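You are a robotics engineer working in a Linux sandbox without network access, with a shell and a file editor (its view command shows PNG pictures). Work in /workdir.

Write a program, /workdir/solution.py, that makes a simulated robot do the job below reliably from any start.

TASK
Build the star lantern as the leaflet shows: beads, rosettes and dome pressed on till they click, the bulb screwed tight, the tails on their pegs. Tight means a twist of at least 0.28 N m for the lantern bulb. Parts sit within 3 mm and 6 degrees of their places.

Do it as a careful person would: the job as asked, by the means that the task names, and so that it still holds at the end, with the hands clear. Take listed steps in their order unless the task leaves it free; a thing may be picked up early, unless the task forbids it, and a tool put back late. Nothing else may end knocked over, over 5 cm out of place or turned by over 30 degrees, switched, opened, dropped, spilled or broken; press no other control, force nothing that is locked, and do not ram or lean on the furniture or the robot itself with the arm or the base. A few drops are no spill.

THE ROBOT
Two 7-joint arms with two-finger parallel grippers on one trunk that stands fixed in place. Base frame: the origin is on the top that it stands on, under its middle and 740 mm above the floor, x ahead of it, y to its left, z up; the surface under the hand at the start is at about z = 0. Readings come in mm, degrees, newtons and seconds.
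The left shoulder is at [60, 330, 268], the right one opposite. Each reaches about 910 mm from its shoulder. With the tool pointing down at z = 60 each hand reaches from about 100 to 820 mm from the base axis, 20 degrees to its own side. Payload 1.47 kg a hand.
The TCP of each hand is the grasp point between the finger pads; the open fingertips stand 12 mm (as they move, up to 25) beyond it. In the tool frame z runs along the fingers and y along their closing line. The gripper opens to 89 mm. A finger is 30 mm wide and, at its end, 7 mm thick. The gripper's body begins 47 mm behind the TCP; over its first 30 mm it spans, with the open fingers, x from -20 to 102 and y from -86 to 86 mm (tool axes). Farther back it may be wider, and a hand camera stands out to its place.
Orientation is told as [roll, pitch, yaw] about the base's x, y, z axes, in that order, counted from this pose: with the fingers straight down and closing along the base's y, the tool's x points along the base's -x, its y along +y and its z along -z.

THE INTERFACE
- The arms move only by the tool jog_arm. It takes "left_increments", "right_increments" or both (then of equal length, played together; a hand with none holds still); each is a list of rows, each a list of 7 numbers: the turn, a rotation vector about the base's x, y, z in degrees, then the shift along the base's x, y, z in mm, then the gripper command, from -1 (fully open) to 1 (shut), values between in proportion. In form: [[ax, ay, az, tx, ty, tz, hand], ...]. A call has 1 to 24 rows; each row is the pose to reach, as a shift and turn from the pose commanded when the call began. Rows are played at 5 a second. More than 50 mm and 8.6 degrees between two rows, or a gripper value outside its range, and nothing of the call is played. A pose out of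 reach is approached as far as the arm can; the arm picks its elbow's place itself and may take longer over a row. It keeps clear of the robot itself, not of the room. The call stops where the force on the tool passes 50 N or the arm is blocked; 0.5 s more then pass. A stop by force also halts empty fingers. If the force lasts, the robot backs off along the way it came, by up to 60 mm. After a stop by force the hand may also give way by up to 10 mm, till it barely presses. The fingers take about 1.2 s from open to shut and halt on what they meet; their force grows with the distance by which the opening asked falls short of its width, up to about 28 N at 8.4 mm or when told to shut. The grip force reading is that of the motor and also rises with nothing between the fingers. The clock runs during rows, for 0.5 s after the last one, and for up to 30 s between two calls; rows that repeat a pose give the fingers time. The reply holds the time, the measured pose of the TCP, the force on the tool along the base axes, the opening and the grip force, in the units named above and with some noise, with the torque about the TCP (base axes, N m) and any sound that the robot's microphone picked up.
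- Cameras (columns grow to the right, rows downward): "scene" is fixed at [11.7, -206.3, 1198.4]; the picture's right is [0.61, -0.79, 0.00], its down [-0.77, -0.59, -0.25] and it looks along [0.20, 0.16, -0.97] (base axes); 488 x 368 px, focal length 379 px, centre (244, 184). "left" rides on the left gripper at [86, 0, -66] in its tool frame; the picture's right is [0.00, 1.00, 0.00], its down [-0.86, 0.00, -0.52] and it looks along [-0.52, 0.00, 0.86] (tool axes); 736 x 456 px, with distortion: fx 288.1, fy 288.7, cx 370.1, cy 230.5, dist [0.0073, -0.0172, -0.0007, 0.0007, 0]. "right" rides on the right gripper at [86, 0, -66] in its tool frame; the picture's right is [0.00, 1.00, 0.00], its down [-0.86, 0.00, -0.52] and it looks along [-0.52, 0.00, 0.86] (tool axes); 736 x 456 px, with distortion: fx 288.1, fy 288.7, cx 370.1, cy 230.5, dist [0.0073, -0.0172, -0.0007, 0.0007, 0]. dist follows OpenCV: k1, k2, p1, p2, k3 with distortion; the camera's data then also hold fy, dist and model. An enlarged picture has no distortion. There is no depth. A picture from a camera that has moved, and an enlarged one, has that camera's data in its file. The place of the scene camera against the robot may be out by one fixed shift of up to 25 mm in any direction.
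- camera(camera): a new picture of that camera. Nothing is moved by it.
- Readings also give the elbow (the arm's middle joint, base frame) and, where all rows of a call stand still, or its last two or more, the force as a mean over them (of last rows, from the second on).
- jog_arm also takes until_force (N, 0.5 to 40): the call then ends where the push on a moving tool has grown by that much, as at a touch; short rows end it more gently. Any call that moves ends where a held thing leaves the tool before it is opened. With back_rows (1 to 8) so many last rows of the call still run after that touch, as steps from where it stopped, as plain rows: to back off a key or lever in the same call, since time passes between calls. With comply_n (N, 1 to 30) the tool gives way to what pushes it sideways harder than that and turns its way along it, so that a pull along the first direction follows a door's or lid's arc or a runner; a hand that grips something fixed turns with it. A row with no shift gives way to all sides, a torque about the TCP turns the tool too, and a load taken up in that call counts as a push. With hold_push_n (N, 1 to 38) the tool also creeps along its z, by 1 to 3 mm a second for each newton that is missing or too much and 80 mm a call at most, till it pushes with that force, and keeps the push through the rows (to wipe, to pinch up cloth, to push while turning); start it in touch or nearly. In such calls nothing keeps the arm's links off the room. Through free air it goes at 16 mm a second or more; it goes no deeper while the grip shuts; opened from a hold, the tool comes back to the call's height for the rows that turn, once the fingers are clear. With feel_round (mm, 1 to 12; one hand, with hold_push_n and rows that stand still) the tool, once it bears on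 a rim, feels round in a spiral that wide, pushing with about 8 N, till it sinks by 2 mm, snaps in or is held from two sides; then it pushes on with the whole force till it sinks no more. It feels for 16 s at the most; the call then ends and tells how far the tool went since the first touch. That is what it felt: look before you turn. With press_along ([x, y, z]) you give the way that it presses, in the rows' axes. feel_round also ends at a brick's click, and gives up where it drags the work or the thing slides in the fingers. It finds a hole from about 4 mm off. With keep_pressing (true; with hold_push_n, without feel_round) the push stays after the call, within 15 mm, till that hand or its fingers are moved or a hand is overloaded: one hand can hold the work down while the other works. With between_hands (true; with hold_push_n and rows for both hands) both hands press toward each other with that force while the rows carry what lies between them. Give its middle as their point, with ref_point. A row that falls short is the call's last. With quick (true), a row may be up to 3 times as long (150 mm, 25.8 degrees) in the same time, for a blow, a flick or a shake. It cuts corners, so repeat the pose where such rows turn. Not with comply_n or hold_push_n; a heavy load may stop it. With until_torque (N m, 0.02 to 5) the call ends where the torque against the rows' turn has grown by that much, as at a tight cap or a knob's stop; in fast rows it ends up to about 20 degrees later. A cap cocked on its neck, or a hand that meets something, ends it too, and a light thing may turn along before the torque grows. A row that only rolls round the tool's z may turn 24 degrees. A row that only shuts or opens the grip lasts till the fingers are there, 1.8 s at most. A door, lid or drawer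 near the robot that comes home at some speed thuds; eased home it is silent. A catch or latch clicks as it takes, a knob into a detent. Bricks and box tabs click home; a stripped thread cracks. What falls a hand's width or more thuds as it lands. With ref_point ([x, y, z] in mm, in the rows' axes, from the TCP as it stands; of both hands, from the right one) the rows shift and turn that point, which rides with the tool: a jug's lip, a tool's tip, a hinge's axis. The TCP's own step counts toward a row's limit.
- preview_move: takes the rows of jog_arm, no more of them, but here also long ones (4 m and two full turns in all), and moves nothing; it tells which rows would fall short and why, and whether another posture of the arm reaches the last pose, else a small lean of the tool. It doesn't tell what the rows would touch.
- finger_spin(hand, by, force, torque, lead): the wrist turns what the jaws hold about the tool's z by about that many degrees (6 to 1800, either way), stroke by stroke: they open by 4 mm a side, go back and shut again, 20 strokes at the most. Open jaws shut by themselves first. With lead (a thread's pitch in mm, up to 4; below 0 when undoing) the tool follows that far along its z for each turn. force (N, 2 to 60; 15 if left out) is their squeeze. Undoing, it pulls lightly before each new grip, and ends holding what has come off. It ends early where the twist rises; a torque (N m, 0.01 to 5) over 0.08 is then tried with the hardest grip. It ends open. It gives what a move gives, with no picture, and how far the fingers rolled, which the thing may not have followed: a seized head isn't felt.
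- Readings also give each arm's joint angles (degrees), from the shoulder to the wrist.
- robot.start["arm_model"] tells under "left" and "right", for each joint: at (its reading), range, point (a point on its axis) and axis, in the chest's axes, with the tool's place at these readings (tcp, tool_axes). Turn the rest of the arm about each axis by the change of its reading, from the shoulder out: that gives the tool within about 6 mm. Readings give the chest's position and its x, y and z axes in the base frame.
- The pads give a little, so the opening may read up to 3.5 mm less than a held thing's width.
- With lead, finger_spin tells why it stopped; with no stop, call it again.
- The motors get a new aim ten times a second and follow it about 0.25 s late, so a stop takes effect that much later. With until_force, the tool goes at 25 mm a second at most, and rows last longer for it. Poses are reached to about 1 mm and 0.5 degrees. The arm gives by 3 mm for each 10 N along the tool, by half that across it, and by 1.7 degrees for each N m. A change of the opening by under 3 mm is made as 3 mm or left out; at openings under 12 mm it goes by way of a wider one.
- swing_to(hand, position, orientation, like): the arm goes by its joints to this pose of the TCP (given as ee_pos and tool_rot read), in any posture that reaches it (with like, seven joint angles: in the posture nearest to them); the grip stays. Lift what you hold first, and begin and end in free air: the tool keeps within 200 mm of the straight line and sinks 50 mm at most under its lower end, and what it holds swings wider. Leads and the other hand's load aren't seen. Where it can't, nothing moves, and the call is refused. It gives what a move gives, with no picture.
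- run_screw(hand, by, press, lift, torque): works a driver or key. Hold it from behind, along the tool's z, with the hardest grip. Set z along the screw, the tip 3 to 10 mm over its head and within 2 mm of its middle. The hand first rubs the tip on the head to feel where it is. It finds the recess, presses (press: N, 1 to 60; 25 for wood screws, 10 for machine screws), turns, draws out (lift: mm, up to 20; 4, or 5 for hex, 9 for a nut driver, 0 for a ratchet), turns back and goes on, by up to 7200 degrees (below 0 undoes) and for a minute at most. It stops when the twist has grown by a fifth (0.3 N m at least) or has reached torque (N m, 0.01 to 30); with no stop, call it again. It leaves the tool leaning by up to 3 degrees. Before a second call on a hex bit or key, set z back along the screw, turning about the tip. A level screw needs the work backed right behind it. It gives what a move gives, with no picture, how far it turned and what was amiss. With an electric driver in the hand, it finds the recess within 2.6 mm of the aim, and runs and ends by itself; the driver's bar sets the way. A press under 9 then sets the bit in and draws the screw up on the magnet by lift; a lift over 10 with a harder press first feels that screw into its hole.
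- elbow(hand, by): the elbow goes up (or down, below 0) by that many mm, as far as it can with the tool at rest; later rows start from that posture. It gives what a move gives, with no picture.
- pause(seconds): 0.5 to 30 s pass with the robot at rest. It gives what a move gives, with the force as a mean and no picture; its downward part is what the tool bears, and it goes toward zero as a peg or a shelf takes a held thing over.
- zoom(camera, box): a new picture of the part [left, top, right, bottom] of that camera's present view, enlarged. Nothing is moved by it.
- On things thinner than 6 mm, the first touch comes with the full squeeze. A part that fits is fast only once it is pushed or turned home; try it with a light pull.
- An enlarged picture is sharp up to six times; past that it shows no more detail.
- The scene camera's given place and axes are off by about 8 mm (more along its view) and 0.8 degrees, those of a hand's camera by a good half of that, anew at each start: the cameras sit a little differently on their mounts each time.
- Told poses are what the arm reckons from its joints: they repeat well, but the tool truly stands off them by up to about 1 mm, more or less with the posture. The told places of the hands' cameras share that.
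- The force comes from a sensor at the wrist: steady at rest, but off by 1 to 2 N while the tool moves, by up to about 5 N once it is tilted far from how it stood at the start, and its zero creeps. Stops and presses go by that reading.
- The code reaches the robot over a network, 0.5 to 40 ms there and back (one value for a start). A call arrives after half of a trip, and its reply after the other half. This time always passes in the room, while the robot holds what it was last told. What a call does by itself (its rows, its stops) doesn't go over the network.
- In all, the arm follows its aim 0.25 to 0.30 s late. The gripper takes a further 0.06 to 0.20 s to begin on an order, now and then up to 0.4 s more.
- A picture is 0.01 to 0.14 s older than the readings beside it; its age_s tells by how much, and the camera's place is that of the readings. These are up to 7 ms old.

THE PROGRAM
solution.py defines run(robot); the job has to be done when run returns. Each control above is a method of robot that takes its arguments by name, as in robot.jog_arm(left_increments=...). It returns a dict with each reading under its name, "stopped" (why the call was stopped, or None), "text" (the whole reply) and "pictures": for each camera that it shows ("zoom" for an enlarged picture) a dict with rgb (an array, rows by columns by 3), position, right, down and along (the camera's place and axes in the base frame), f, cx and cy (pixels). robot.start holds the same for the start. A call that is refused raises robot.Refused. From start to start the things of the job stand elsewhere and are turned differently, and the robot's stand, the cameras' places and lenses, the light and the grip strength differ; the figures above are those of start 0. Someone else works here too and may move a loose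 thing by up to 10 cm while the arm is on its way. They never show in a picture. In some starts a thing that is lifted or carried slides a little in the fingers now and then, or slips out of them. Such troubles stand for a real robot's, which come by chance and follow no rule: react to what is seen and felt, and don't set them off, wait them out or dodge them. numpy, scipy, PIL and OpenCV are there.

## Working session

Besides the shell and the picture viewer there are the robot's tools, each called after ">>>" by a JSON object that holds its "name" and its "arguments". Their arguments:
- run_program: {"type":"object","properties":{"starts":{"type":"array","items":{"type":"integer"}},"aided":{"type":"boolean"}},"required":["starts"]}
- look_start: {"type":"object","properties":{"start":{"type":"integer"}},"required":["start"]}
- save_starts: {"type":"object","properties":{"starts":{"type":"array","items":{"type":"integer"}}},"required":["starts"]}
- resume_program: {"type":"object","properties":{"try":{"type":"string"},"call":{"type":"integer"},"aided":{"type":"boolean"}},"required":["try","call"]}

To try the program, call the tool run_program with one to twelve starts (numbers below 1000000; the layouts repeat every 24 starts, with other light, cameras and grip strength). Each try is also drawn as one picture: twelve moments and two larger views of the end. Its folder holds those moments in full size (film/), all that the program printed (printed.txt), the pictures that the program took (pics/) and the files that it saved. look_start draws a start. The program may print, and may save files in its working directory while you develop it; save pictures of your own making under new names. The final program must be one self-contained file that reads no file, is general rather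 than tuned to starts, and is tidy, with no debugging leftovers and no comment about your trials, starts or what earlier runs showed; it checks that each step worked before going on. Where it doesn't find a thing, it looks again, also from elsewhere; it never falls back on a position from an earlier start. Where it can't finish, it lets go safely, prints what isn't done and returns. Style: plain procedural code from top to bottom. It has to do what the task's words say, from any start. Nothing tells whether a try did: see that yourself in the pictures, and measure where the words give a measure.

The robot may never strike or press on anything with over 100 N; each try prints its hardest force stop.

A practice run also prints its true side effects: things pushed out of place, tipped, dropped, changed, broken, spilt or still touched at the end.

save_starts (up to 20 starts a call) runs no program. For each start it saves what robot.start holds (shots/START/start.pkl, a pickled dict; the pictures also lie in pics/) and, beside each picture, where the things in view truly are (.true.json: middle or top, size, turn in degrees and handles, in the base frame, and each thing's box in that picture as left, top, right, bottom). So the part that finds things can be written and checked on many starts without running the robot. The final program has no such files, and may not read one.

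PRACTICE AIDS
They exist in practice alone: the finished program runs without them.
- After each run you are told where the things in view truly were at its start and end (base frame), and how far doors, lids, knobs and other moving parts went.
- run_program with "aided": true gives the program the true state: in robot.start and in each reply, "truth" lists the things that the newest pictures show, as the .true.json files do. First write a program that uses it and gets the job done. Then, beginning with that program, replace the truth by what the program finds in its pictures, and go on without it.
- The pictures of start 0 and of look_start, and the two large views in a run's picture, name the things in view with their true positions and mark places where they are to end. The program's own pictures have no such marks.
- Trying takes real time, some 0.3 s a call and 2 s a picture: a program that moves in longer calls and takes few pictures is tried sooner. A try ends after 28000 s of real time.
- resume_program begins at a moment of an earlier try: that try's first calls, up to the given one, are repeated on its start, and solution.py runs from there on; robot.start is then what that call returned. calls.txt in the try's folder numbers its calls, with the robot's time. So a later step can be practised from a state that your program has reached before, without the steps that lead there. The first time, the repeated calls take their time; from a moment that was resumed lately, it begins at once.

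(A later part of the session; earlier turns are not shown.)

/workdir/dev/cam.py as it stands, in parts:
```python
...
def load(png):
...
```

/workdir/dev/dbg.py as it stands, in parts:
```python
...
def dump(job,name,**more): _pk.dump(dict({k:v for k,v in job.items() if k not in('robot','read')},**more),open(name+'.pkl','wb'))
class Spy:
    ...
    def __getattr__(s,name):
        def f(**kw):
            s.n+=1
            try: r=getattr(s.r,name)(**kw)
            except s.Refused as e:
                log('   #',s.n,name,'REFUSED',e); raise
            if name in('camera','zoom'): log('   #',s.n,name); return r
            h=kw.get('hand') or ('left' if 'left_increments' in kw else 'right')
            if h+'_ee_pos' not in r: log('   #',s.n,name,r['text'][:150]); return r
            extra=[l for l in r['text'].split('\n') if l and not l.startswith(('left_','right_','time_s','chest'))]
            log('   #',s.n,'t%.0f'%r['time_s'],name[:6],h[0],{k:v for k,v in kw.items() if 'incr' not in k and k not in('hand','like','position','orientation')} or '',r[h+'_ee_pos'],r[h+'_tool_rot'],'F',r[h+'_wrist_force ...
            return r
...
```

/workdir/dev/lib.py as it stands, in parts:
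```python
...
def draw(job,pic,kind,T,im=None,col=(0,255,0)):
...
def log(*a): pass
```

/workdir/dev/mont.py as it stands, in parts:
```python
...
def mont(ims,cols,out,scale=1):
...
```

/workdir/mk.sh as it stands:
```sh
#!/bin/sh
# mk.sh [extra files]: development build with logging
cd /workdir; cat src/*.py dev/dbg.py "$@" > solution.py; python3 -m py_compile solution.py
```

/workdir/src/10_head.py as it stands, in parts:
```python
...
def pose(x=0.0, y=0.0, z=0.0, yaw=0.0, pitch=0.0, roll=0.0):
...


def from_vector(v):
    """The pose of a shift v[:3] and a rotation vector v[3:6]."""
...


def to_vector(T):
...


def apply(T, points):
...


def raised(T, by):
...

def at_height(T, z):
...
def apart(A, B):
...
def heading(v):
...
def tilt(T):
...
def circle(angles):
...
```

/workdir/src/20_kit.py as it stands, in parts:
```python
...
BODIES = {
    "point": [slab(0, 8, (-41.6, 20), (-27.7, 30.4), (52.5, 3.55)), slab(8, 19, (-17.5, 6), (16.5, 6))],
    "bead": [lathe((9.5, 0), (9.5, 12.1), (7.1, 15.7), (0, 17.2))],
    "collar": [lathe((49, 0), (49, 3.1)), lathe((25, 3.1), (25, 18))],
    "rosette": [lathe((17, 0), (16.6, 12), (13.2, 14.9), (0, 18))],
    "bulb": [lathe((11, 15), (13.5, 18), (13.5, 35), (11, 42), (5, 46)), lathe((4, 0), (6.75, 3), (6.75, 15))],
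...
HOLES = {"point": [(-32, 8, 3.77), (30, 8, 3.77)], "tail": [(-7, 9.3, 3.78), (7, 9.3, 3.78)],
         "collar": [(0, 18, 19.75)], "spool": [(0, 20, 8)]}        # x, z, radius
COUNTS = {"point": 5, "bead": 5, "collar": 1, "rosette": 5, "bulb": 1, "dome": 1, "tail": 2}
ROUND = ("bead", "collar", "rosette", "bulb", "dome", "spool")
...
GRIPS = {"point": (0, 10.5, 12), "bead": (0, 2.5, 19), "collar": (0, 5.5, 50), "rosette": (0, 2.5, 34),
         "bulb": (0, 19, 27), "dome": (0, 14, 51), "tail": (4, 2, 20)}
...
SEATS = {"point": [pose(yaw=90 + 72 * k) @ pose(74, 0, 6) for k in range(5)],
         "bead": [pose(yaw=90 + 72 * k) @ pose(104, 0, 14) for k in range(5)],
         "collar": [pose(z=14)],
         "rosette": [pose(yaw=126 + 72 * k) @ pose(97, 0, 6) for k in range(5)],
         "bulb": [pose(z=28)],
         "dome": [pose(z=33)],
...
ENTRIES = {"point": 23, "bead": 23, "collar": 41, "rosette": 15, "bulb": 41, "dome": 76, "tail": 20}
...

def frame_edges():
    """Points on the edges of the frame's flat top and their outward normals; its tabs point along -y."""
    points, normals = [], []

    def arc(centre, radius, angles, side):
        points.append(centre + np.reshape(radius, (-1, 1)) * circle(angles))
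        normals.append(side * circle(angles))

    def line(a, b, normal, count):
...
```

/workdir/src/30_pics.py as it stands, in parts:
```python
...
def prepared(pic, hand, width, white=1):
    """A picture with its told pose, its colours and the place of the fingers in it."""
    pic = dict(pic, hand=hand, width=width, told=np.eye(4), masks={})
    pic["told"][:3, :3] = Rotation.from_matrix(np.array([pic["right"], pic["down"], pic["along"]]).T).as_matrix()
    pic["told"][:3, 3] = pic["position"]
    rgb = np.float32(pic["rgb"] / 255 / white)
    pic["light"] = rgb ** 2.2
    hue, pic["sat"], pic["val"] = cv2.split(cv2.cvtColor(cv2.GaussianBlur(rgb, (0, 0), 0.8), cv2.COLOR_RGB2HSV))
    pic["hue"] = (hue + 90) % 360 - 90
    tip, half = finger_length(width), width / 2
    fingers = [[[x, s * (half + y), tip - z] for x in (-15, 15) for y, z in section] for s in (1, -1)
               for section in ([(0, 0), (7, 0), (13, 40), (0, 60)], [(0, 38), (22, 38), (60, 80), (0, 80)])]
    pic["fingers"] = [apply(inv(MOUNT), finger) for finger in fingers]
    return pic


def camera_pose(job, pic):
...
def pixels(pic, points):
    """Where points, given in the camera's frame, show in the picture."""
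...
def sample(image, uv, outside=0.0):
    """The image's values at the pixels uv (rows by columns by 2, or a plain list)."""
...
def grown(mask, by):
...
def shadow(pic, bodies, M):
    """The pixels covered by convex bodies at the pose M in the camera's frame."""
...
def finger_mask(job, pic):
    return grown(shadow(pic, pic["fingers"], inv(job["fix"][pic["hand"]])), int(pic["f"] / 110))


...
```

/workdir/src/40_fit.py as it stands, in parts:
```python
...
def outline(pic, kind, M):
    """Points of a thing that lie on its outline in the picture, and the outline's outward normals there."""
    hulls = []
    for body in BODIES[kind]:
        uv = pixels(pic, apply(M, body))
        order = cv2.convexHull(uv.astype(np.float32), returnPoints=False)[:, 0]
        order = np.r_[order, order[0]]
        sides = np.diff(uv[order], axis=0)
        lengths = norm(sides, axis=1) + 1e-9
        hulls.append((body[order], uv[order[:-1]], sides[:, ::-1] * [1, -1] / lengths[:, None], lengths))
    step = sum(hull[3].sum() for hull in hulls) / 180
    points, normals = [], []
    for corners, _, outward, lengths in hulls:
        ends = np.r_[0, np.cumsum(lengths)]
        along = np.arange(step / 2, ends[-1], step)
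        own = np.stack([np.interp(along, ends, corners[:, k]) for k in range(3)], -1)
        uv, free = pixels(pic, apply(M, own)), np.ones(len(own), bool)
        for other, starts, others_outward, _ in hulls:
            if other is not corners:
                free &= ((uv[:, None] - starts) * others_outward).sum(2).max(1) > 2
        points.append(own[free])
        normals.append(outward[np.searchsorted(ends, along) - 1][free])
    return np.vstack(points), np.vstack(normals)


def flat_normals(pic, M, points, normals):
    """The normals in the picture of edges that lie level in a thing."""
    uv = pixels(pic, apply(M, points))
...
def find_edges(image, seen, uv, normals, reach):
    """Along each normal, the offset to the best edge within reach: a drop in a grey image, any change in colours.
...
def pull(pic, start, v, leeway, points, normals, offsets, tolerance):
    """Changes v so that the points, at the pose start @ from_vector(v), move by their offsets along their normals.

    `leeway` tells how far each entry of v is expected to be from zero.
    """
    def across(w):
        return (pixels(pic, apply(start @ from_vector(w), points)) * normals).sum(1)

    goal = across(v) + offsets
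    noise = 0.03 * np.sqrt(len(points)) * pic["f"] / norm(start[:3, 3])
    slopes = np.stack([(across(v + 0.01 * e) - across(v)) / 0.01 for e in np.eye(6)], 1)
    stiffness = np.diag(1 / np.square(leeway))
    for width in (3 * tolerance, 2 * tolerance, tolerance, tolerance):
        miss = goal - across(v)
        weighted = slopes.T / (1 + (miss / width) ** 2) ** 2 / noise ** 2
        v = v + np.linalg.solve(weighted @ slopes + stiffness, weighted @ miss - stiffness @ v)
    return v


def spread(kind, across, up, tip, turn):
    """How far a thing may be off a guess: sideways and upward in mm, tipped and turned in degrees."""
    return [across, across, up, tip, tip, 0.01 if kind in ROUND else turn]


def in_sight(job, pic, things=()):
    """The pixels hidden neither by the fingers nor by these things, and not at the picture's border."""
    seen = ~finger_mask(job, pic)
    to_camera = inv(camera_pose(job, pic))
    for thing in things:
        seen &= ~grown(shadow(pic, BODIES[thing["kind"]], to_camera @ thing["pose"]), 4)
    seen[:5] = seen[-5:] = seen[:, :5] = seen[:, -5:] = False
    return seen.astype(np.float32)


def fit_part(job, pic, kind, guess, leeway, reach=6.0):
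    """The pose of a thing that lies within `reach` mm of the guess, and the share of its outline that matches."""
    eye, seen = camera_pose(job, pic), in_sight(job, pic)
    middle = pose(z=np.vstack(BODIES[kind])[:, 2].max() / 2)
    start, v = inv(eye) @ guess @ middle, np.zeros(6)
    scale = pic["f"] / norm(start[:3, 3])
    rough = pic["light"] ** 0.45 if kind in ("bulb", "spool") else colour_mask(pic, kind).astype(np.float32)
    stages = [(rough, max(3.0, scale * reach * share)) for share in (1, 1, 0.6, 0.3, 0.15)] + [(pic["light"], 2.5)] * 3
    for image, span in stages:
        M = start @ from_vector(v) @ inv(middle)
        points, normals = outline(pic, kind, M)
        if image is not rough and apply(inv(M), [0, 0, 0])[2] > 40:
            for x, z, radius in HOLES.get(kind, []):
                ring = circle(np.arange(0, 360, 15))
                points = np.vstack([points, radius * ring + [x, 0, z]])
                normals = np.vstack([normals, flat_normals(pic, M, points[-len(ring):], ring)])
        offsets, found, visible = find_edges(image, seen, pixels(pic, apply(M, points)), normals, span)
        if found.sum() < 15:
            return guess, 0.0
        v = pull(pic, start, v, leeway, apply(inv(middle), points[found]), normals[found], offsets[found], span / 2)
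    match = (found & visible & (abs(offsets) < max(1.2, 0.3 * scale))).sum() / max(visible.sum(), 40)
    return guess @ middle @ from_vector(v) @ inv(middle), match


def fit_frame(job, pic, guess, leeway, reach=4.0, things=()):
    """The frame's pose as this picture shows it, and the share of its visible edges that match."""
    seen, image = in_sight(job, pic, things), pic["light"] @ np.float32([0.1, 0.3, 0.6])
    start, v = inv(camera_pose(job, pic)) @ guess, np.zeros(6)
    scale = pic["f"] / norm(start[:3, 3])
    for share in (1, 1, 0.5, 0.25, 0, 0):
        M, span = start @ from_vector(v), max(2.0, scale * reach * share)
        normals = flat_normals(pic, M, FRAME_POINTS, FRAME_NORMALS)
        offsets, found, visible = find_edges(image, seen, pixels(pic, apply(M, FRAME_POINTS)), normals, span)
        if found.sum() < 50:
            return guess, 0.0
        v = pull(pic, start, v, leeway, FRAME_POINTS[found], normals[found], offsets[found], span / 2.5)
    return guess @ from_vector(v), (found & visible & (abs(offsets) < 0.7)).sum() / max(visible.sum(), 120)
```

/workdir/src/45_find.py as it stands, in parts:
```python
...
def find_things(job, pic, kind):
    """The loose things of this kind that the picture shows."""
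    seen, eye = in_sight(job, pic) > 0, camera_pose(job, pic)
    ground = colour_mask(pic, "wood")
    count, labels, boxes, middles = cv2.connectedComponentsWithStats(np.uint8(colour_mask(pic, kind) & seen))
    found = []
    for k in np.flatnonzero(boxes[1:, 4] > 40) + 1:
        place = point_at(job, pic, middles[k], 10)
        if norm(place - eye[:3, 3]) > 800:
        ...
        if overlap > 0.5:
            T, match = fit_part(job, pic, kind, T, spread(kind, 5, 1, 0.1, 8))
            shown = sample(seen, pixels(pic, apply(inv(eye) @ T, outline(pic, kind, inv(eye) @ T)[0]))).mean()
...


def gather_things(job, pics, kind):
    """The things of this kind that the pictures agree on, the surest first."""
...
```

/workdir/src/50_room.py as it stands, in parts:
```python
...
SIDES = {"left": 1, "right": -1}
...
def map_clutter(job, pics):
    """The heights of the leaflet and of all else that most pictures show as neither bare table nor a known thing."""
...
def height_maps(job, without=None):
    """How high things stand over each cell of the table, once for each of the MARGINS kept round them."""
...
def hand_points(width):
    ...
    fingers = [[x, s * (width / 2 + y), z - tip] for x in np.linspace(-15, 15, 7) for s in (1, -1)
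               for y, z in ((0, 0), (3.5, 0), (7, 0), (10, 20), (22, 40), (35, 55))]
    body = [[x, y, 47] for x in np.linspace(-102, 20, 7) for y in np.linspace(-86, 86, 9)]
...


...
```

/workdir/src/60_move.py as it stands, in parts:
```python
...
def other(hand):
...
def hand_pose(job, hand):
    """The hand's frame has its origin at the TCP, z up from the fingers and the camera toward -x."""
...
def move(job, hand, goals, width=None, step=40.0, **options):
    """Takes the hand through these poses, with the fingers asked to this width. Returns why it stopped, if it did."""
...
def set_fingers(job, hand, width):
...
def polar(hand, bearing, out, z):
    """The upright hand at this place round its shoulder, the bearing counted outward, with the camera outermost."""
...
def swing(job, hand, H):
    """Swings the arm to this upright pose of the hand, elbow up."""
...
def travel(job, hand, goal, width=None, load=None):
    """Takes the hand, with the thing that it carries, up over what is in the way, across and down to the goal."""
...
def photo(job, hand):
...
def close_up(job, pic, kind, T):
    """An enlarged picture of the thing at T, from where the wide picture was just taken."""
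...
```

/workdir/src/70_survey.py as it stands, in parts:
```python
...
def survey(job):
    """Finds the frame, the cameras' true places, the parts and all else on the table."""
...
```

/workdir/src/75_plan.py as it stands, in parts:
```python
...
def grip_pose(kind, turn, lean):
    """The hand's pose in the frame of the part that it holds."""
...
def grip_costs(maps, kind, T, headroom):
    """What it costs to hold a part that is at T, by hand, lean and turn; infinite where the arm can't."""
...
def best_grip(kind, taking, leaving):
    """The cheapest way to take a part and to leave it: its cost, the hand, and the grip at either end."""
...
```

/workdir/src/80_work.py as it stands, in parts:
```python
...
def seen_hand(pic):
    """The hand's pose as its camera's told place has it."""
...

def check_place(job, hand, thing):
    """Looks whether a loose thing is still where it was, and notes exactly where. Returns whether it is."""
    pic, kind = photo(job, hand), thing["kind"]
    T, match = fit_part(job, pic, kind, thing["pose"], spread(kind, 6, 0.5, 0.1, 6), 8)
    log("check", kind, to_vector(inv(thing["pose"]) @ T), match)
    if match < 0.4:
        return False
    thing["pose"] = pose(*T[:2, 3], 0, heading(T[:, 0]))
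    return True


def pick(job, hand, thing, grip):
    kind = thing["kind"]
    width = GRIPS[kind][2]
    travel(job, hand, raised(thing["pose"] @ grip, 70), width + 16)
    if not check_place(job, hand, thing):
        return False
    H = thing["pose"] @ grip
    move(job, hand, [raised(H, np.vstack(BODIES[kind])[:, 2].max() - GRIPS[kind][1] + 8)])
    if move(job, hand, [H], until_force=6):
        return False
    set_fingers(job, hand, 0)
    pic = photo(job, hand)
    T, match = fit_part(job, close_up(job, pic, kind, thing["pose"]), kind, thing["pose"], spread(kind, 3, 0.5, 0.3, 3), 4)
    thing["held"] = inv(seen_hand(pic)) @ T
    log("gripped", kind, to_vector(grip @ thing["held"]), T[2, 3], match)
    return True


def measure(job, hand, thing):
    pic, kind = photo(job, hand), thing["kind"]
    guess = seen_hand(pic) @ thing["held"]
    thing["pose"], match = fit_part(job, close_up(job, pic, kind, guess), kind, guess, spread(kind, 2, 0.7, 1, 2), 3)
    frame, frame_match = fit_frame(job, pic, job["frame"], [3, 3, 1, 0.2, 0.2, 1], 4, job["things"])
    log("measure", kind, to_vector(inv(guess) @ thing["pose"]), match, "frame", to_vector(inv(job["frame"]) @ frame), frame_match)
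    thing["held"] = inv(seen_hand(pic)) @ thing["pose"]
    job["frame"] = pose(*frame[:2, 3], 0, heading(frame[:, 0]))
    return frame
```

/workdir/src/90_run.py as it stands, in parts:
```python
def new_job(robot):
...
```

View /workdir/pics/a.png

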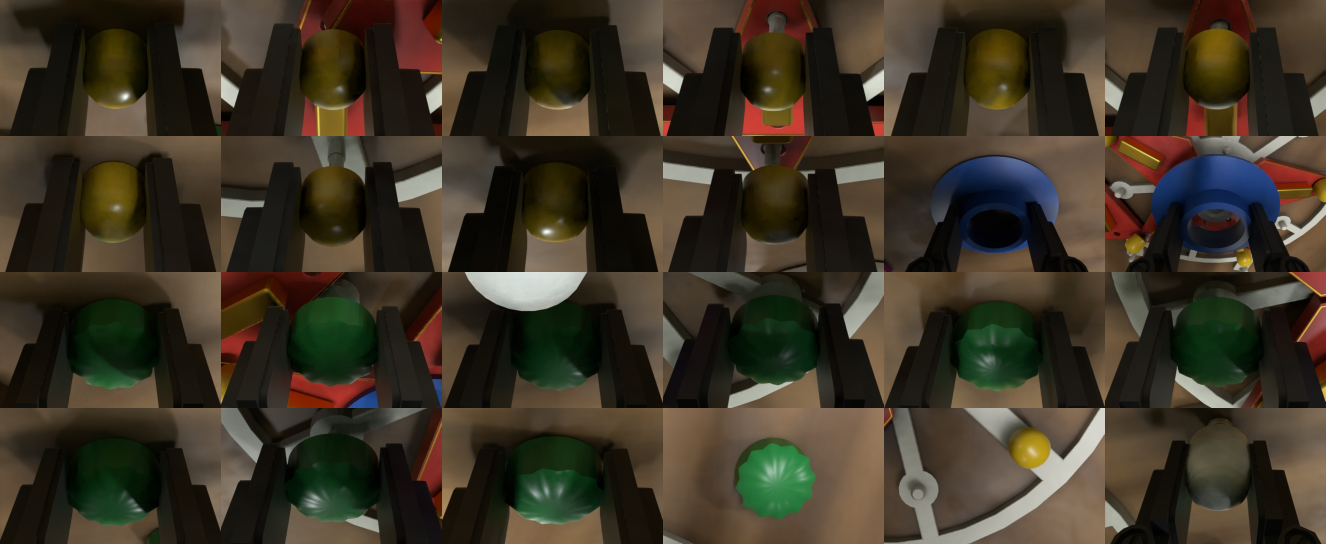

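```bash
cd /workdir && sed -i "s/if l and not l.startswith(('left_','right_','time_s','chest'))\]/if l and 'joints allow' not in l and not l.startswith(('left_','right_','time_s','chest'))]/; s/' | '.join(extra)\[:400\])/'J',np.int32(r[h+'_joint angles'])[[0,1,2,4]],' | '.join(extra).replace('the force on the tool changed by as much as was asked','FORCE')[:400])/" dev/dbg.py
grep -A12 '# 192 ' runs/014_start0/log.txt | cut -c1-150
cat > dev/x3.py <<'E'
def run(robot):
    job=new_job(Spy(robot)); h='right'; job['grip'][h]=1
    H=hand_pose(job,h); H[:3,3]=350.58,-100.22,53
    move(job,h,[H])
    for k in range(22):
        r=job['read']=job['robot'].jog_arm(right_increments=[[0,0,0,0,0,-1,1]]*3)
        if r['right_wrist_force'][2]>32: break
    print(r['text'])
    for k in range(9):
        r=job['read']=job['robot'].jog_arm(right_increments=[[0,0,0,0,0,2,1]]*3)
        if r['right_wrist_force'][2]<-10: break
E
./mk.sh dev/x3.py
```

```text
   # 192 t333 jog_ar r  [347.7, -100.0, 57.2] [-0.2, 0.3, -121.5] F [0.7, 0.0, 1.3] w 18.8 27.7 
   # 193 camera
   # 194 zoom
measure bead [-0.01  2.52 -0.31  0.07  0.05  0.  ] 0.24 frame [ 0.17  0.33  0.64  0.07  0.11 -0.14] 0.8
off [-0.64  2.14 14.34  0.42 -0.49  0.  ]
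   # 195 t334 jog_ar r  [350.3, -101.3, 54.0] [-0.3, 0.2, -121.5] F [0.0, -0.2, -0.1] w 18.8 27.8 
   # 196 camera
   # 197 zoom
measure bead [-0.5   0.09 -0.08  0.08 -0.02  0.  ] 0.21 frame [-0.05 -0.29  0.82  0.04  0.1   0.02] 0.8
off [-1.06 -0.33 11.1   0.55 -0.41  0.  ]
goal [ 350.58 -100.22   42.9 ]
   # 198 t335 jog_ar r {'until_force': 3} [350.0, -100.5, 49.3] [-0.2, 0.3, -121.5] F [0.1, -0.2, 0.4] w 18.8 27.9 
touch [-0.58 -0.28  6.4 ]
```

>>> {"name": "resume_program", "arguments": {"try": "runs/014_start0", "call": 197}}

```text
start 0: the program ran to its end; ended at 367 s after 29 calls; force stops 0; side effects: sl bead is still touched; picture: runs/015_start0/film.png
truly, at the start (base frame, mm): lantern frame middle [292.0, -186.0, 21.0], turned -176.0 degrees; red star point middle [293.0, 285.0, 10.0], turned 176.0 degrees; red star point middle [165.0, 95.0, 10.0], turned -32.0 degrees; red star point middle [163.0, 252.0, 10.0], turned 74.0 degrees; red star point middle [186.0, 392.0, 10.0], turned -111.0 degrees; red star point middle [346.0, 34.0, 10.0], turned 43.0 degrees; blue collar middle [422.0, 202.0, 9.0], turned -9.0 degrees; pink lantern tail middle [555.0, 305.0, 7.0], turned -52.0 degrees; pink lantern tail middle [424.0, 336.0, 7.0], turned 166.0 degrees; yellow bead middle [470.0, -463.0, 9.0], turned -60.0 degrees; green rosette middle [176.0, -474.0, 9.0], turned -47.0 degrees; yellow bead middle [315.0, -455.0, 9.0], turned 168.0 degrees; green rosette middle [300.0, -387.0, 9.0], turned 127.0 degrees; yellow bead middle [246.0, -375.0, 9.0], turned 176.0 degrees; green rosette middle [117.0, -491.0, 9.0], turned -170.0 degrees; yellow bead middle [213.0, -550.0, 9.0], turned -78.0 degrees
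truly, at the end (base frame, mm): lantern frame middle [293.0, -185.0, 21.0], turned -176.0 degrees; red star point middle [369.0, -207.0, 16.0], turned -14.0 degrees; red star point middle [220.0, -218.0, 16.0], turned -158.0 degrees; red star point middle [242.0, -128.0, 16.0], turned 131.0 degrees; red star point middle [393.0, -128.0, 18.0], turned -68.0 degrees; red star point middle [333.0, -122.0, 16.0], turned 58.0 degrees; blue collar middle [422.0, 202.0, 9.0], turned -9.0 degrees; pink lantern tail middle [555.0, 305.0, 7.0], turned -52.0 degrees; pink lantern tail middle [424.0, 336.0, 7.0], turned 166.0 degrees; yellow bead middle [351.0, -99.0, 36.0], turned -5.0 degrees; yellow bead middle [315.0, -455.0, 9.0], turned 168.0 degrees; green rosette middle [300.0, -387.0, 9.0], turned 127.0 degrees; yellow bead middle [246.0, -375.0, 9.0], turned 176.0 degrees; green rosette middle [117.0, -491.0, 9.0], turned -170.0 degrees; yellow bead middle [213.0, -550.0, 9.0], turned -78.0 degrees; green rosette middle [420.0, -495.0, 9.0], turned -171.0 degrees
time_s: 356.9
left_ee_pos: [172.5, 640.0, 329.8]
left_tool_rot: [-0.1, 0.3, -110.0]
left_wrist_force: [0.0, 0.2, -0.1]
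left_mean force: [-0.06, 0.15, -0.07]
left_wrist_torque: [-0.02, -0.01, -0.01]
left_width: 88.8
left_finger_force: 0.0
left_joint angles: [-71.0, -29.3, 0.8, 127.6, 0.3, 81.4, -0.4]
left_elbow: [29.0, 238.1, 549.1]
right_ee_pos: [354.6, -96.7, 46.8]
right_tool_rot: [0.1, 0.7, -121.5]
right_wrist_force: [-5.9, -4.3, 34.0]
right_mean force: [-5.83, -4.35, 34.23]
right_wrist_torque: [0.02, 0.09, 0.01]
right_width: 18.8
right_finger_force: 28.1
right_joint angles: [-8.5, 4.2, 45.9, 149.0, -6.0, 27.5, -15.9]
right_elbow: [122.9, -301.0, 557.9]
right joints allow a turn about the tool's z of: [190.0, -200.0]
chest position: [-0.3, 0.0, 268.0]
chest axes: [[1.0, 0.0, 0.0004], [0.0, 1.0, -0.0001], [-0.0004, 0.0001, 1.0]]
```

```bash
cd /workdir; cut -c1-200 runs/015*/log.txt | sed 's/jog_ar r//; s/J \[[^]]*\]//'
```

```text
   # 1 t335   [350.4, -99.7, 53.2] [-0.2, 0.3, -121.5] F [0.3, -0.1, 0.0] w 18.8 28.3  
   # 2 t336   [350.3, -99.9, 52.2] [-0.2, 0.3, -121.5] F [-0.1, -0.2, 0.1] w 18.8 27.9  
   # 3 t337   [350.4, -99.5, 50.9] [-0.2, 0.3, -121.5] F [0.1, 0.0, 0.4] w 18.8 27.3  
   # 4 t338   [350.5, -99.8, 49.8] [-0.2, 0.3, -121.5] F [0.1, -0.1, 0.4] w 18.8 27.8  
   # 5 t340   [350.6, -99.6, 49.4] [-0.2, 0.3, -121.5] F [0.3, 0.0, 1.6] w 18.8 27.4  
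   # 6 t341   [350.7, -99.6, 49.3] [-0.2, 0.2, -121.5] F [-0.1, -0.3, 3.3] w 18.8 28.0  
   # 7 t342   [351.0, -99.4, 49.3] [-0.2, 0.2, -121.5] F [-1.2, -1.0, 6.7] w 18.8 27.8  
   # 8 t343   [351.0, -99.4, 49.3] [-0.2, 0.3, -121.5] F [-1.3, -0.9, 9.0] w 18.8 28.6  
   # 9 t344   [351.3, -99.0, 49.4] [-0.2, 0.3, -121.5] F [-2.1, -1.6, 11.9] w 18.8 27.5  
   # 10 t345   [351.6, -98.8, 49.4] [-0.2, 0.3, -121.5] F [-3.0, -2.6, 15.1] w 18.8 28.4  
   # 11 t346   [352.3, -98.5, 48.9] [-0.1, 0.4, -121.6] F [-2.7, -2.7, 17.1] w 18.8 28.0  
   # 12 t348   [353.2, -97.9, 48.7] [-0.1, 0.5, -121.5] F [-2.9, -2.6, 19.8] w 18.8 28.1  
   # 13 t349   [353.4, -97.8, 48.7] [-0.1, 0.5, -121.5] F [-2.7, -2.4, 19.8] w 18.8 27.8  
   # 14 t350   [353.5, -97.7, 48.6] [0.0, 0.7, -121.5] F [-2.1, -1.7, 21.4] w 18.8 28.7  
   # 15 t351   [353.7, -97.6, 47.3] [0.0, 0.7, -121.4] F [-2.2, -1.7, 22.3] w 18.8 27.9  
   # 16 t352   [354.0, -97.4, 47.0] [0.0, 0.7, -121.5] F [-3.0, -2.2, 24.4] w 18.8 27.8  
   # 17 t353   [354.2, -97.4, 46.9] [0.0, 0.8, -121.5] F [-2.9, -2.0, 26.8] w 18.8 27.5  
   # 18 t355   [354.4, -96.9, 46.9] [0.0, 0.7, -121.5] F [-4.4, -3.2, 30.4] w 18.8 28.3  
   # 19 t356   [354.5, -96.8, 46.8] [0.0, 0.8, -121.5] F [-4.8, -3.3, 31.1] w 18.8 27.9  
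   # 20 t357   [354.6, -96.7, 46.8] [0.1, 0.7, -121.5] F [-5.9, -4.3, 34.0] w 18.8 28.1  
   # 21 t358   [354.7, -96.7, 46.8] [0.1, 0.8, -121.5] F [-4.6, -3.3, 31.1] w 18.8 28.0  
   # 22 t359   [354.9, -96.7, 46.8] [0.1, 0.9, -121.6] F [-2.0, -1.2, 24.0] w 18.8 28.3  
   # 23 t360   [354.8, -96.9, 46.8] [0.2, 1.1, -121.5] F [0.9, 1.2, 16.5] w 18.8 27.6  
   # 24 t361   [354.1, -97.2, 47.0] [0.1, 0.9, -121.4] F [1.7, 1.7, 11.5] w 18.8 27.3  
   # 25 t363   [352.5, -98.5, 47.1] [-0.1, 0.7, -121.5] F [1.7, 1.3, 7.0] w 18.8 28.1  
   # 26 t364   [351.3, -99.7, 47.2] [-0.2, 0.4, -121.6] F [0.5, -0.6, 3.8] w 18.8 27.9  
   # 27 t365   [350.7, -100.3, 48.0] [-0.2, 0.3, -121.5] F [0.2, -0.2, 0.2] w 18.8 27.8  
   # 28 t366   [350.7, -100.3, 50.2] [-0.2, 0.3, -121.5] F [0.2, -0.3, 0.0] w 18.8 28.3  
   # 29 t367   [350.5, -100.2, 52.2] [-0.2, 0.3, -121.5] F [0.2, -0.2, 0.0] w 18.8 28.1  
```

```bash
cd /workdir
cat > dev/t9.py <<'E'
from lib import *
job=pickle.load(open('/workdir/runs/014_start0/job.pkl','rb'))
Z=sorted(glob.glob('/workdir/runs/014_start0/pics/*zoom.png'))
ims=[]
for i,w in ((23,18.8),(43,50),(47,33.5),(len(Z)-1,27)):
    pic=prepared(load(Z[i]),'left' if i==43 else 'right',w,job['white']['right'])
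    im=(255*(pic['rgb'][:,:,::-1]/255)**.55).astype(np.uint8).copy()
    fm=shadow(pic,pic['fingers'],inv(job['fix'][pic['hand']])); im[grown(fm,1)&~fm]=(0,255,0); ims.append(im); print(pic['f'],im.shape)
mont(ims,2,'/workdir/pics/a.png',.9)
E
python3 dev/t9.py
```

```text
1298.6 (454, 736, 3)
494.5 (454, 736, 3)
991.6 (454, 736, 3)
833.3 (454, 736, 3)
```

View /workdir/pics/a.png

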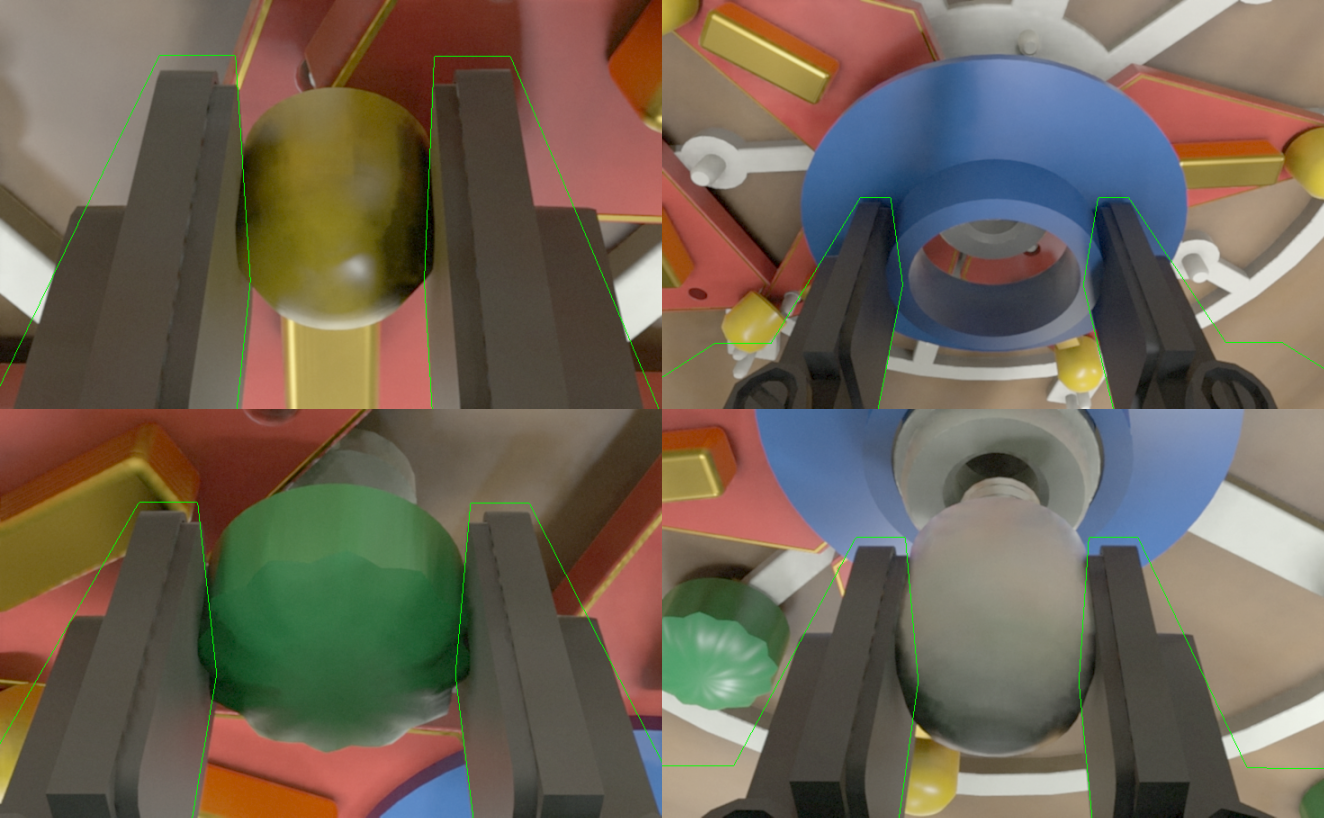

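```bash
cd /workdir && python3 - <<'E'
s=open('/workdir/src/40_fit.py').read()
a=s.index('def fit_part'); b=s.index('def fit_frame')
s=s[:a]+'''def search_outline(pic, seen, kind, start, rest, v, reach):
    """Of the changes within `reach` of v, the one that lays a thing's outline on the most edges.

    The thing's pose in the camera's frame is start @ from_vector(v) @ rest.
    """
    points, normals = (rows[::2] for rows in outline(pic, kind, start @ from_vector(v) @ rest))
    blur = max(1.0, max(reach[:3]) / 14 * pic["f"] / norm(start[:3, 3]))
    image = cv2.GaussianBlur(np.log(pic["light"] + 0.004), (0, 0), blur)
    slopes = [blur * slope * seen[..., None] for slope in np.gradient(image, axis=(1, 0))]
    steps = [np.linspace(-r, r, count) if r else [0] for r, count in zip(reach, [21] * 3 + [9] * 3)]
    shifts, tried = np.array(list(itertools.product(*steps[:3]))), []
    for turn in itertools.product(*steps[3:]):
        turned = apply(from_vector(v + [0, 0, 0, *turn]) @ rest, points)
        uv = pixels(pic, apply(start, turned + shifts[:, None]))
        across = norm(sum(sample(slope, uv) * n[:, None] for slope, n in zip(slopes, normals.T)), axis=2)
        scores = np.tanh(across / 0.2).mean(1) - 0.02 * norm(shifts, axis=1) / max(reach[:3]) - 0.002 * norm(turn)
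        tried.append((scores.max(), v + [*shifts[scores.argmax()], *turn]))
    return max(tried, key=lambda entry: entry[0])[1]


def fit_part(job, pic, kind, guess, reach, leeway, axes=None):
    """The pose of a thing near the guess, and the share of its outline that matches.

    `reach` tells how far to search and `leeway` how far to trust the guess, as shifts along and turns about the
    axes of the pose `axes`, or of the base.
    """
    eye, seen = camera_pose(job, pic), in_sight(job, pic)
    middle = np.eye(4) if axes is None else axes.copy()
    middle[:3, 3] = apply(guess, [0, 0, height_of(kind) / 2])
    start, rest = inv(eye) @ middle, inv(middle) @ guess
    scale, v = pic["f"] / norm(start[:3, 3]), np.zeros(6)
    for share in (1, 0.3) if any(reach) else ():
        v = search_outline(pic, seen, kind, start, rest, v, share * np.array(reach))
    for span in (max(3.0, 0.8 * scale), max(3.0, 0.5 * scale), 2.5, 2.5):
        M = start @ from_vector(v) @ rest
        points, normals = outline(pic, kind, M)
        offsets, found, visible = find_edges(pic["light"], seen, pixels(pic, apply(M, points)), normals, span)
        if found.sum() < 15:
            return guess, 0.0
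        v = pull(pic, start, v, leeway, apply(rest, points[found]), normals[found], offsets[found], span / 2)
    match = (found & visible & (abs(offsets) < max(1.0, 0.25 * scale))).sum() / max(visible.sum(), 40)
    return middle @ from_vector(v) @ rest, match


def fit_resting(job, pic, kind, guess, reach):
    """Fits a thing that can only have shifted, by up to `reach`, and turned a little on what it rests on."""
    turn = 0 if kind in ROUND and abs(guess[2, 2]) > 0.99 else 8
    return fit_part(job, pic, kind, guess, [reach, reach, 0, 0, 0, min(turn, reach)], [9, 9, 0.01, 0.01, 0.01, turn + 0.01])


'''+s[b:]
a=s.index('def spread'); b=s.index('def in_sight'); s=s[:a]+s[b:]
s=s.replace('noise = 0.03 * np.sqrt(len(points)) * pic["f"] / norm(start[:3, 3])','noise = 0.06 * np.sqrt(len(points)) * pic["f"] / norm(start[:3, 3])')
s=s.replace('''        normals.append(outward[np.searchsorted(ends, along) - 1][free])
''','''        normals.append(outward[np.searchsorted(ends, along) - 1][free])
    ring = circle(np.arange(0, 360, 15))
    for x, z, radius in HOLES.get(kind, []) if inv(M)[2, 3] > 40 else []:
        points.append(radius * ring + [x, 0, z])
        normals.append(flat_normals(pic, M, points[-1], ring))
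''').replace("Points of a thing that lie on its outline in the picture, and the outline's outward normals there.","Points of a thing that lie on its outline or round its holes, and the edge's normals there in the picture.")
open('/workdir/src/40_fit.py','w').write(s)
s=open('/workdir/src/45_find.py').read()
s=s.replace('fit_part(job, pic, kind, T, spread(kind, 5, 1, 0.1, 8))','fit_resting(job, pic, kind, T, 0 if kind in ROUND else 6)')
open('/workdir/src/45_find.py','w').write(s)
s=open('/workdir/src/20_kit.py').read()
s=s.replace('def frame_edges','''def height_of(kind):
    return np.vstack(BODIES[kind])[:, 2].max()


def frame_edges''')
open('/workdir/src/20_kit.py','w').write(s)
s=open('/workdir/src/30_pics.py').read()
s=s.replace('''    fingers = [[[x, s * (half + y), tip - z] for x in (-15, 15) for y, z in section] for s in (1, -1)
               for section in ([(0, 0), (7, 0), (13, 40), (0, 60)], [(0, 38), (22, 38), (60, 80), (0, 80)])]''','''    sections = [(0, 0), (7, 0), (7, 20), (0, 20)], [(0, 19), (14, 19), (14, 50), (0, 50)], [(0, 38), (22, 38), (60, 80), (0, 80)]
    fingers = [[[x, s * (half + y), tip - z] for x in (-14.5, 14.5) for y, z in section]
               for s in (1, -1) for section in sections]''').replace('int(pic["f"] / 110))','3 + int(pic["f"] / 400))')
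open('/workdir/src/30_pics.py','w').write(s)
s=open('/workdir/src/50_room.py').read()
s=s.replace('(7, 0), (10, 20), (22, 40)','(7, 0), (14, 19), (22, 38)')
open('/workdir/src/50_room.py','w').write(s)
E
cat > dev/t9.py <<'E'
from lib import *
import re,time
job=pickle.load(open('/workdir/runs/014_start0/job.pkl','rb'))
Z=sorted(glob.glob('/workdir/runs/014_start0/pics/*zoom.png'))
ims=[];i=0
for l in open('/workdir/runs/014_start0/log.txt'):
    if l.startswith('PLAN'):
        w=l.split(); kind,hand,lean=w[1],w[3],float(w[w.index('lean')+1]); print('\n'+kind[:3],hand[0],int(lean),end=' '); sg=None
    if l.rstrip().endswith('zoom'):
        pic=prepared(load(Z[i]),hand,GRIPS[kind][2],job['white'][hand]); i+=1; H=seen_hand(pic)
        R=[]
        for s in ([sg] if sg else [1,-1] if lean else [1]):
            G=grip_pose(kind,0,s*lean); Gs=[G] if kind in ROUND else [G,grip_pose(kind,180,s*lean)]
            for G in Gs:
                t=time.time(); g=H@inv(G); R.append((*fit_part(job,pic,kind,g,[6,0,6,0,10,0],[3,1,.7,.5,2,.01 if kind in ROUND else 1],H),g,s)); t=time.time()-t
        T,m,g,sg=max(R,key=lambda r:r[1])
        d=H[:3,:3].T@(T-g)[:3,3]; print('|%5.1f%5.1f%5.1f p%4.1f m%.1f'%(*d,to_vector(inv(H)@T@inv(g)@H)[4],m),end='')
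        if m<.7: ims.append(draw(job,pic,kind,T))
print(t)
mont(ims[:12],4,'/workdir/pics/a.png',.45)
E
python3 dev/t9.py
```

```text
poi r 0 | -1.9  0.1  0.5 p-0.3 m0.8| -2.0  0.0  0.8 p-0.2 m0.9| -2.0  0.0  0.8 p-0.2 m0.9|  1.2 -0.1 -0.5 p 1.3 m0.8
poi l 28 | -2.3  0.0  0.6 p 0.6 m0.7
poi l 0 | -0.4  0.2  0.5 p-0.0 m0.8| -0.5  0.1  0.7 p 0.1 m0.9| -0.5  0.2  0.7 p 0.1 m0.9| -0.4  0.1  0.6 p-0.0 m0.8
poi l 44 |  0.4  0.2 -0.1 p-1.7 m0.8
poi l 0 | -2.5  0.1  0.0 p-0.1 m0.8| -2.7  0.1  0.1 p 0.1 m0.9| -2.7  0.1  0.2 p 0.1 m0.9| -2.7  0.1  0.2 p 0.1 m0.9
poi r 0 |  3.7  0.2  0.2 p 0.3 m0.9|  3.6  0.2  0.6 p-0.0 m0.9|  3.6  0.2  0.6 p-0.1 m0.9|  3.7  0.2  0.5 p-0.1 m0.8
poi l 0 | -4.4  0.1  0.2 p-0.2 m0.8| -4.5  0.1  0.2 p-0.2 m0.9| -4.4  0.1  0.2 p-0.2 m0.9| -4.5  0.1  0.3 p-0.1 m0.8
bea r 0 |  0.4  0.1 -0.4 p-0.1 m0.9|  0.3  0.1 -0.3 p-0.0 m1.0|  0.3  0.1 -0.4 p-0.1 m1.0|  2.1  0.0  0.7 p 0.3 m0.9
bea r 7 |  1.1  0.1 -0.4 p 0.2 m0.9|  0.9  0.1 -0.2 p 0.2 m0.8|  0.9  0.1 -0.3 p 0.0 m0.9| -5.4 -0.2 -0.2 p-0.0 m0.3
bea r 0 | -1.2  0.1 -0.5 p-0.2 m1.0| -1.3  0.1 -0.5 p-0.2 m1.0| -1.3  0.1 -0.5 p-0.3 m1.0|  4.2 -0.2  0.2 p-0.2 m0.6
bea r 0 | -0.3  0.1 -0.4 p-0.1 m0.9| -0.4  0.1 -0.4 p-0.1 m1.0| -0.4  0.1 -0.4 p-0.1 m1.0|  1.9  0.1  0.0 p 0.1 m0.7
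bea r 14 | -0.7  0.1 -0.4 p 0.8 m0.9| -0.9  0.1 -0.4 p 0.6 m1.0| -0.9  0.1 -0.4 p 0.6 m1.0|  7.0 -0.1  0.5 p-0.2 m0.4
col l 0 | -0.5  0.1  0.5 p 0.1 m0.9| -0.4  0.1  0.5 p 0.2 m1.0| -0.4  0.1  0.5 p 0.1 m0.9| -0.4  0.1  0.6 p-0.3 m0.7
ros r 0 |  0.8  0.1  0.3 p-0.8 m0.6|  0.6  0.1 -0.1 p 1.2 m0.7|  0.6  0.2  0.3 p 0.0 m0.8|  0.7  0.1 -0.3 p 1.6 m0.7
ros r 0 |  1.3  0.3  0.3 p-0.8 m0.4|  1.0  0.1  0.2 p 0.3 m0.8|  1.1  0.0  0.3 p-0.2 m0.8|  3.2  0.0  0.7 p-1.6 m0.6
ros r 0 |  0.6 -0.0  0.2 p-0.3 m0.6|  0.6  0.1  0.3 p-0.1 m0.8|  0.5  0.1  0.3 p-0.0 m0.8|  2.6  0.1  0.8 p-1.8 m0.5
ros r 7 |  1.2  0.1  0.2 p-0.4 m0.6|  0.9  0.1  0.4 p 0.0 m0.8|  0.9  0.1  0.4 p-0.2 m0.8|  4.1 -0.1  0.9 p-2.8 m0.5
ros r 14 |  0.9  0.1  0.3 p-0.6 m0.9
ros l 14 |  0.0  0.0  0.0 p-0.0 m0.0|  0.0  0.0  0.0 p 0.0 m0.0|  0.7  0.5  0.0 p-0.1 m0.4|  0.0  0.0  0.0 p 0.0 m0.0
bul r 0 | -8.2  0.1 -0.0 p 0.2 m0.9| -8.6  0.1  0.4 p 0.8 m0.8| -8.7  0.1  0.5 p 0.6 m0.80.07274341583251953
```

```bash
cd /workdir && python3 - <<'E'
s=open('/workdir/src/80_work.py').read()
a=s.index('def check_place')
s=s[:a]+'''def check_place(job, hand, thing):
    """Looks whether a loose thing is still where it was, and notes exactly where. Returns whether it is."""
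    pic, kind = photo(job, hand), thing["kind"]
    T, match = fit_resting(job, pic, kind, thing["pose"], 16)
    log("check", kind, to_vector(inv(thing["pose"]) @ T), match)
    if match < 0.4:
        return False
    thing["pose"] = pose(*T[:2, 3], 0, heading(T[:, 0]))
    return True


def fit_held(job, pic, thing, reach, up):
    kind, H = thing["kind"], seen_hand(pic)
    guess = H @ thing["held"]
    leeway = [3, 0.5, up, 0.5, 2, 0.01 if kind in ROUND else 1]
    T, match = fit_part(job, close_up(job, pic, kind, guess), kind, guess, [reach, 0, reach * (up > 1), 0, 8, 0], leeway, H)
    log("held", kind, H[:3, :3].T @ (T - guess)[:3, 3], "tilt", tilt(T), match)
    thing["pose"], thing["held"] = T, inv(H) @ T


def pick(job, hand, thing, grip):
    kind = thing["kind"]
    width = GRIPS[kind][2]
    travel(job, hand, raised(thing["pose"] @ grip, 70), width + 16)
    if not check_place(job, hand, thing):
        return False
    H = thing["pose"] @ grip
    move(job, hand, [raised(H, height_of(kind) - GRIPS[kind][1] + 8)])
    if move(job, hand, [H], until_force=6):
        return False
    set_fingers(job, hand, 0)
    thing["held"] = inv(grip)
    return True


def measure(job, hand, thing, up=0.7):
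    pic = photo(job, hand)
    fit_held(job, pic, thing, 5, up)
    frame, frame_match = fit_frame(job, pic, job["frame"], [3, 3, 1, 0.2, 0.2, 1], 4, job["things"])
    log("frame", to_vector(inv(job["frame"]) @ frame), frame_match)
    job["frame"] = pose(*frame[:2, 3], 0, heading(frame[:, 0]))
    return frame


'''
open('/workdir/src/80_work.py','w').write(s)
E
cat > dev/mkjob.py <<'E'
from lib import *
f=sys.argv[1]
job=pickle.load(open(f+'/survey.pkl','rb')); pics=[prepared(p,p['hand'],p['width'],job['white'][p['hand']]) for p in job.pop('pics')]
job['things']=[]
job["things"] = [thing for kind, count in COUNTS.items() for thing in gather_things(job, pics, kind)[:count]]
job["clutter"] = map_clutter(job, pics)
import zlib,base64
open(sys.argv[2],'w').write('import zlib,base64\nJOB=_pk.loads(zlib.decompress(base64.b64decode(%r)))\n'%base64.b64encode(zlib.compress(pickle.dumps(dict(job,clutter=np.round(job['clutter']))))))
E
python3 dev/mkjob.py runs/013_start0 dev/job0.py; ls -la dev/job0.py
cat > dev/xc.py <<'E'
def begin(robot):
    job=new_job(Spy(robot)); job.update(JOB)
    for hand in SIDES: move(job, hand, [at_height(hand_pose(job, hand), 360)], 89)
    for hand in ('right','left'): swing(job, hand, polar(hand, 70, 330, 330))
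    return job
def near(job,kind,x,y): return min((t for t in job['things'] if t['kind']==kind),key=lambda t:apart(t['pose'],pose(x,y)))
def bring(job,hand,thing,k,off=(0,0)):
    kind=thing['kind']; seat=SEATS[kind][k]
    a=grip_costs(height_maps(job,thing),kind,thing['pose'],70); b=grip_costs(height_maps(job),kind,job['frame']@seat,50)
    a[list(SIDES).index(other(hand))]=np.inf; a[:,1:]=np.inf
    c,_,G,G2=best_grip(kind,a,b); log('BRING',kind,k,c,off)
    assert pick(job,hand,thing,G)
    up = ENTRIES[kind] - seat[2, 3]
    travel(job, hand, raised(job["frame"] @ seat @ G2, up + 4), load=thing)
    frame = measure(job, hand, thing)
    T = thing["pose"]; goal = frame @ seat
    goal = pose(*goal[:3, 3], heading((T if kind in ROUND else goal)[:, 0]))
    H = goal @ inv(pose(*T[:3, 3], heading(T[:, 0]))) @ hand_pose(job, hand)
    log("goal", H[:3, 3])
    move(job, hand, [raised(H@pose(*off), up + 3)])
    move(job, hand, [raised(H@pose(*off), -4)], until_force=3)
    log("touch", (hand_pose(job, hand) - H)[:3, 3])
    return H
def let_go(job,hand,thing,k):
    kind=thing['kind']; seat=SEATS[kind][k]
    frame = measure(job, hand, thing, 3)
    log("seated", to_vector(inv(frame @ seat) @ thing["pose"])[:3])
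    thing["seat"], thing["pose"] = k, job["frame"] @ seat
    set_fingers(job, hand, GRIPS[kind][2] + 12)
    move(job, hand, [raised(hand_pose(job, hand), 55)])
def still(job,h,n=3,dz=0,**kw):
    job['read']=job['robot'].jog_arm(**{h+'_increments':[[0,0,0,0,0,dz,job['grip'][h]]]*n},**kw); return job['read'][h+'_wrist_force'][2]
E
cat > dev/x4.py <<'E'
def run(robot):
    job=begin(robot); h='right'
    t=near(job,'point',346,34); bring(job,h,t,2,(1.8,0)); still(job,h,hold_push_n=8,feel_round=3); let_go(job,h,t,2)
    for kind,xy,k in (('bead',(451,-364),2),('rosette',(477,-252),1)):
        t=near(job,kind,*xy); bring(job,h,t,k)
        for i in range(20):
            if still(job,h,dz=-1.3)>30: break
        still(job,h,dz=8)
        for i in range(5):
            if still(job,h,dz=1.5)<-6: break
        let_go(job,h,t,k)
    for kind,xy,k in (('bead',(470,-463),1),('rosette',(420,-495),2)):
        t=near(job,kind,*xy); bring(job,h,t,k,(1.5,1.2))
        still(job,h,hold_push_n=25,feel_round=3)
        still(job,h)
        let_go(job,h,t,k)
    t=near(job,'bulb',0,0); bring(job,h,t,0)
    dump(job,'job')
    for i in range(4):
        job['read']=job['robot'].finger_spin(hand=h,by=300,force=20,torque=0.07,lead=3)
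        measure(job,h,t,3)
E
./mk.sh dev/job0.py dev/xc.py dev/x4.py
```

```text
-rw-r--r-- 1 agent agent 22129 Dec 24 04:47 dev/job0.py
```

>>> {"name": "run_program", "arguments": {"starts": [0], "aided": true}}

```text
start 0: the program ran to its end; ended at 297 s after 144 calls; force stops 0; side effects: none; picture: runs/016_start0/film.png
truly, at the start (base frame, mm): lantern frame middle [292.0, -186.0, 21.0], turned -176.0 degrees; red star point middle [293.0, 285.0, 10.0], turned 176.0 degrees; red star point middle [165.0, 95.0, 10.0], turned -32.0 degrees; red star point middle [163.0, 252.0, 10.0], turned 74.0 degrees; red star point middle [186.0, 392.0, 10.0], turned -111.0 degrees; red star point middle [346.0, 34.0, 10.0], turned 43.0 degrees; blue collar middle [422.0, 202.0, 9.0], turned -9.0 degrees; pink lantern tail middle [555.0, 305.0, 7.0], turned -52.0 degrees; pink lantern tail middle [424.0, 336.0, 7.0], turned 166.0 degrees; yellow bead middle [470.0, -463.0, 9.0], turned -60.0 degrees; green rosette middle [176.0, -474.0, 9.0], turned -47.0 degrees; yellow bead middle [315.0, -455.0, 9.0], turned 168.0 degrees; green rosette middle [300.0, -387.0, 9.0], turned 127.0 degrees; yellow bead middle [246.0, -375.0, 9.0], turned 176.0 degrees; green rosette middle [117.0, -491.0, 9.0], turned -170.0 degrees; yellow bead middle [213.0, -550.0, 9.0], turned -78.0 degrees
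truly, at the end (base frame, mm): lantern frame middle [298.0, -191.0, 21.0], turned 176.0 degrees; red star point middle [293.0, 285.0, 10.0], turned 176.0 degrees; red star point middle [165.0, 95.0, 10.0], turned -32.0 degrees; red star point middle [163.0, 252.0, 10.0], turned 74.0 degrees; red star point middle [186.0, 392.0, 10.0], turned -111.0 degrees; red star point middle [348.0, -133.0, 16.0], turned 50.0 degrees; blue collar middle [422.0, 202.0, 9.0], turned -9.0 degrees; pink lantern tail middle [555.0, 305.0, 7.0], turned -52.0 degrees; pink lantern tail middle [424.0, 336.0, 7.0], turned 166.0 degrees; yellow bead middle [393.0, -233.0, 23.0], turned -54.0 degrees; green rosette middle [176.0, -474.0, 9.0], turned -47.0 degrees; yellow bead middle [315.0, -455.0, 9.0], turned 168.0 degrees; green rosette middle [300.0, -387.0, 9.0], turned 127.0 degrees; yellow bead middle [246.0, -375.0, 9.0], turned 176.0 degrees; green rosette middle [117.0, -491.0, 9.0], turned -170.0 degrees; green rosette middle [305.0, -97.0, 16.0], turned 170.0 degrees
```

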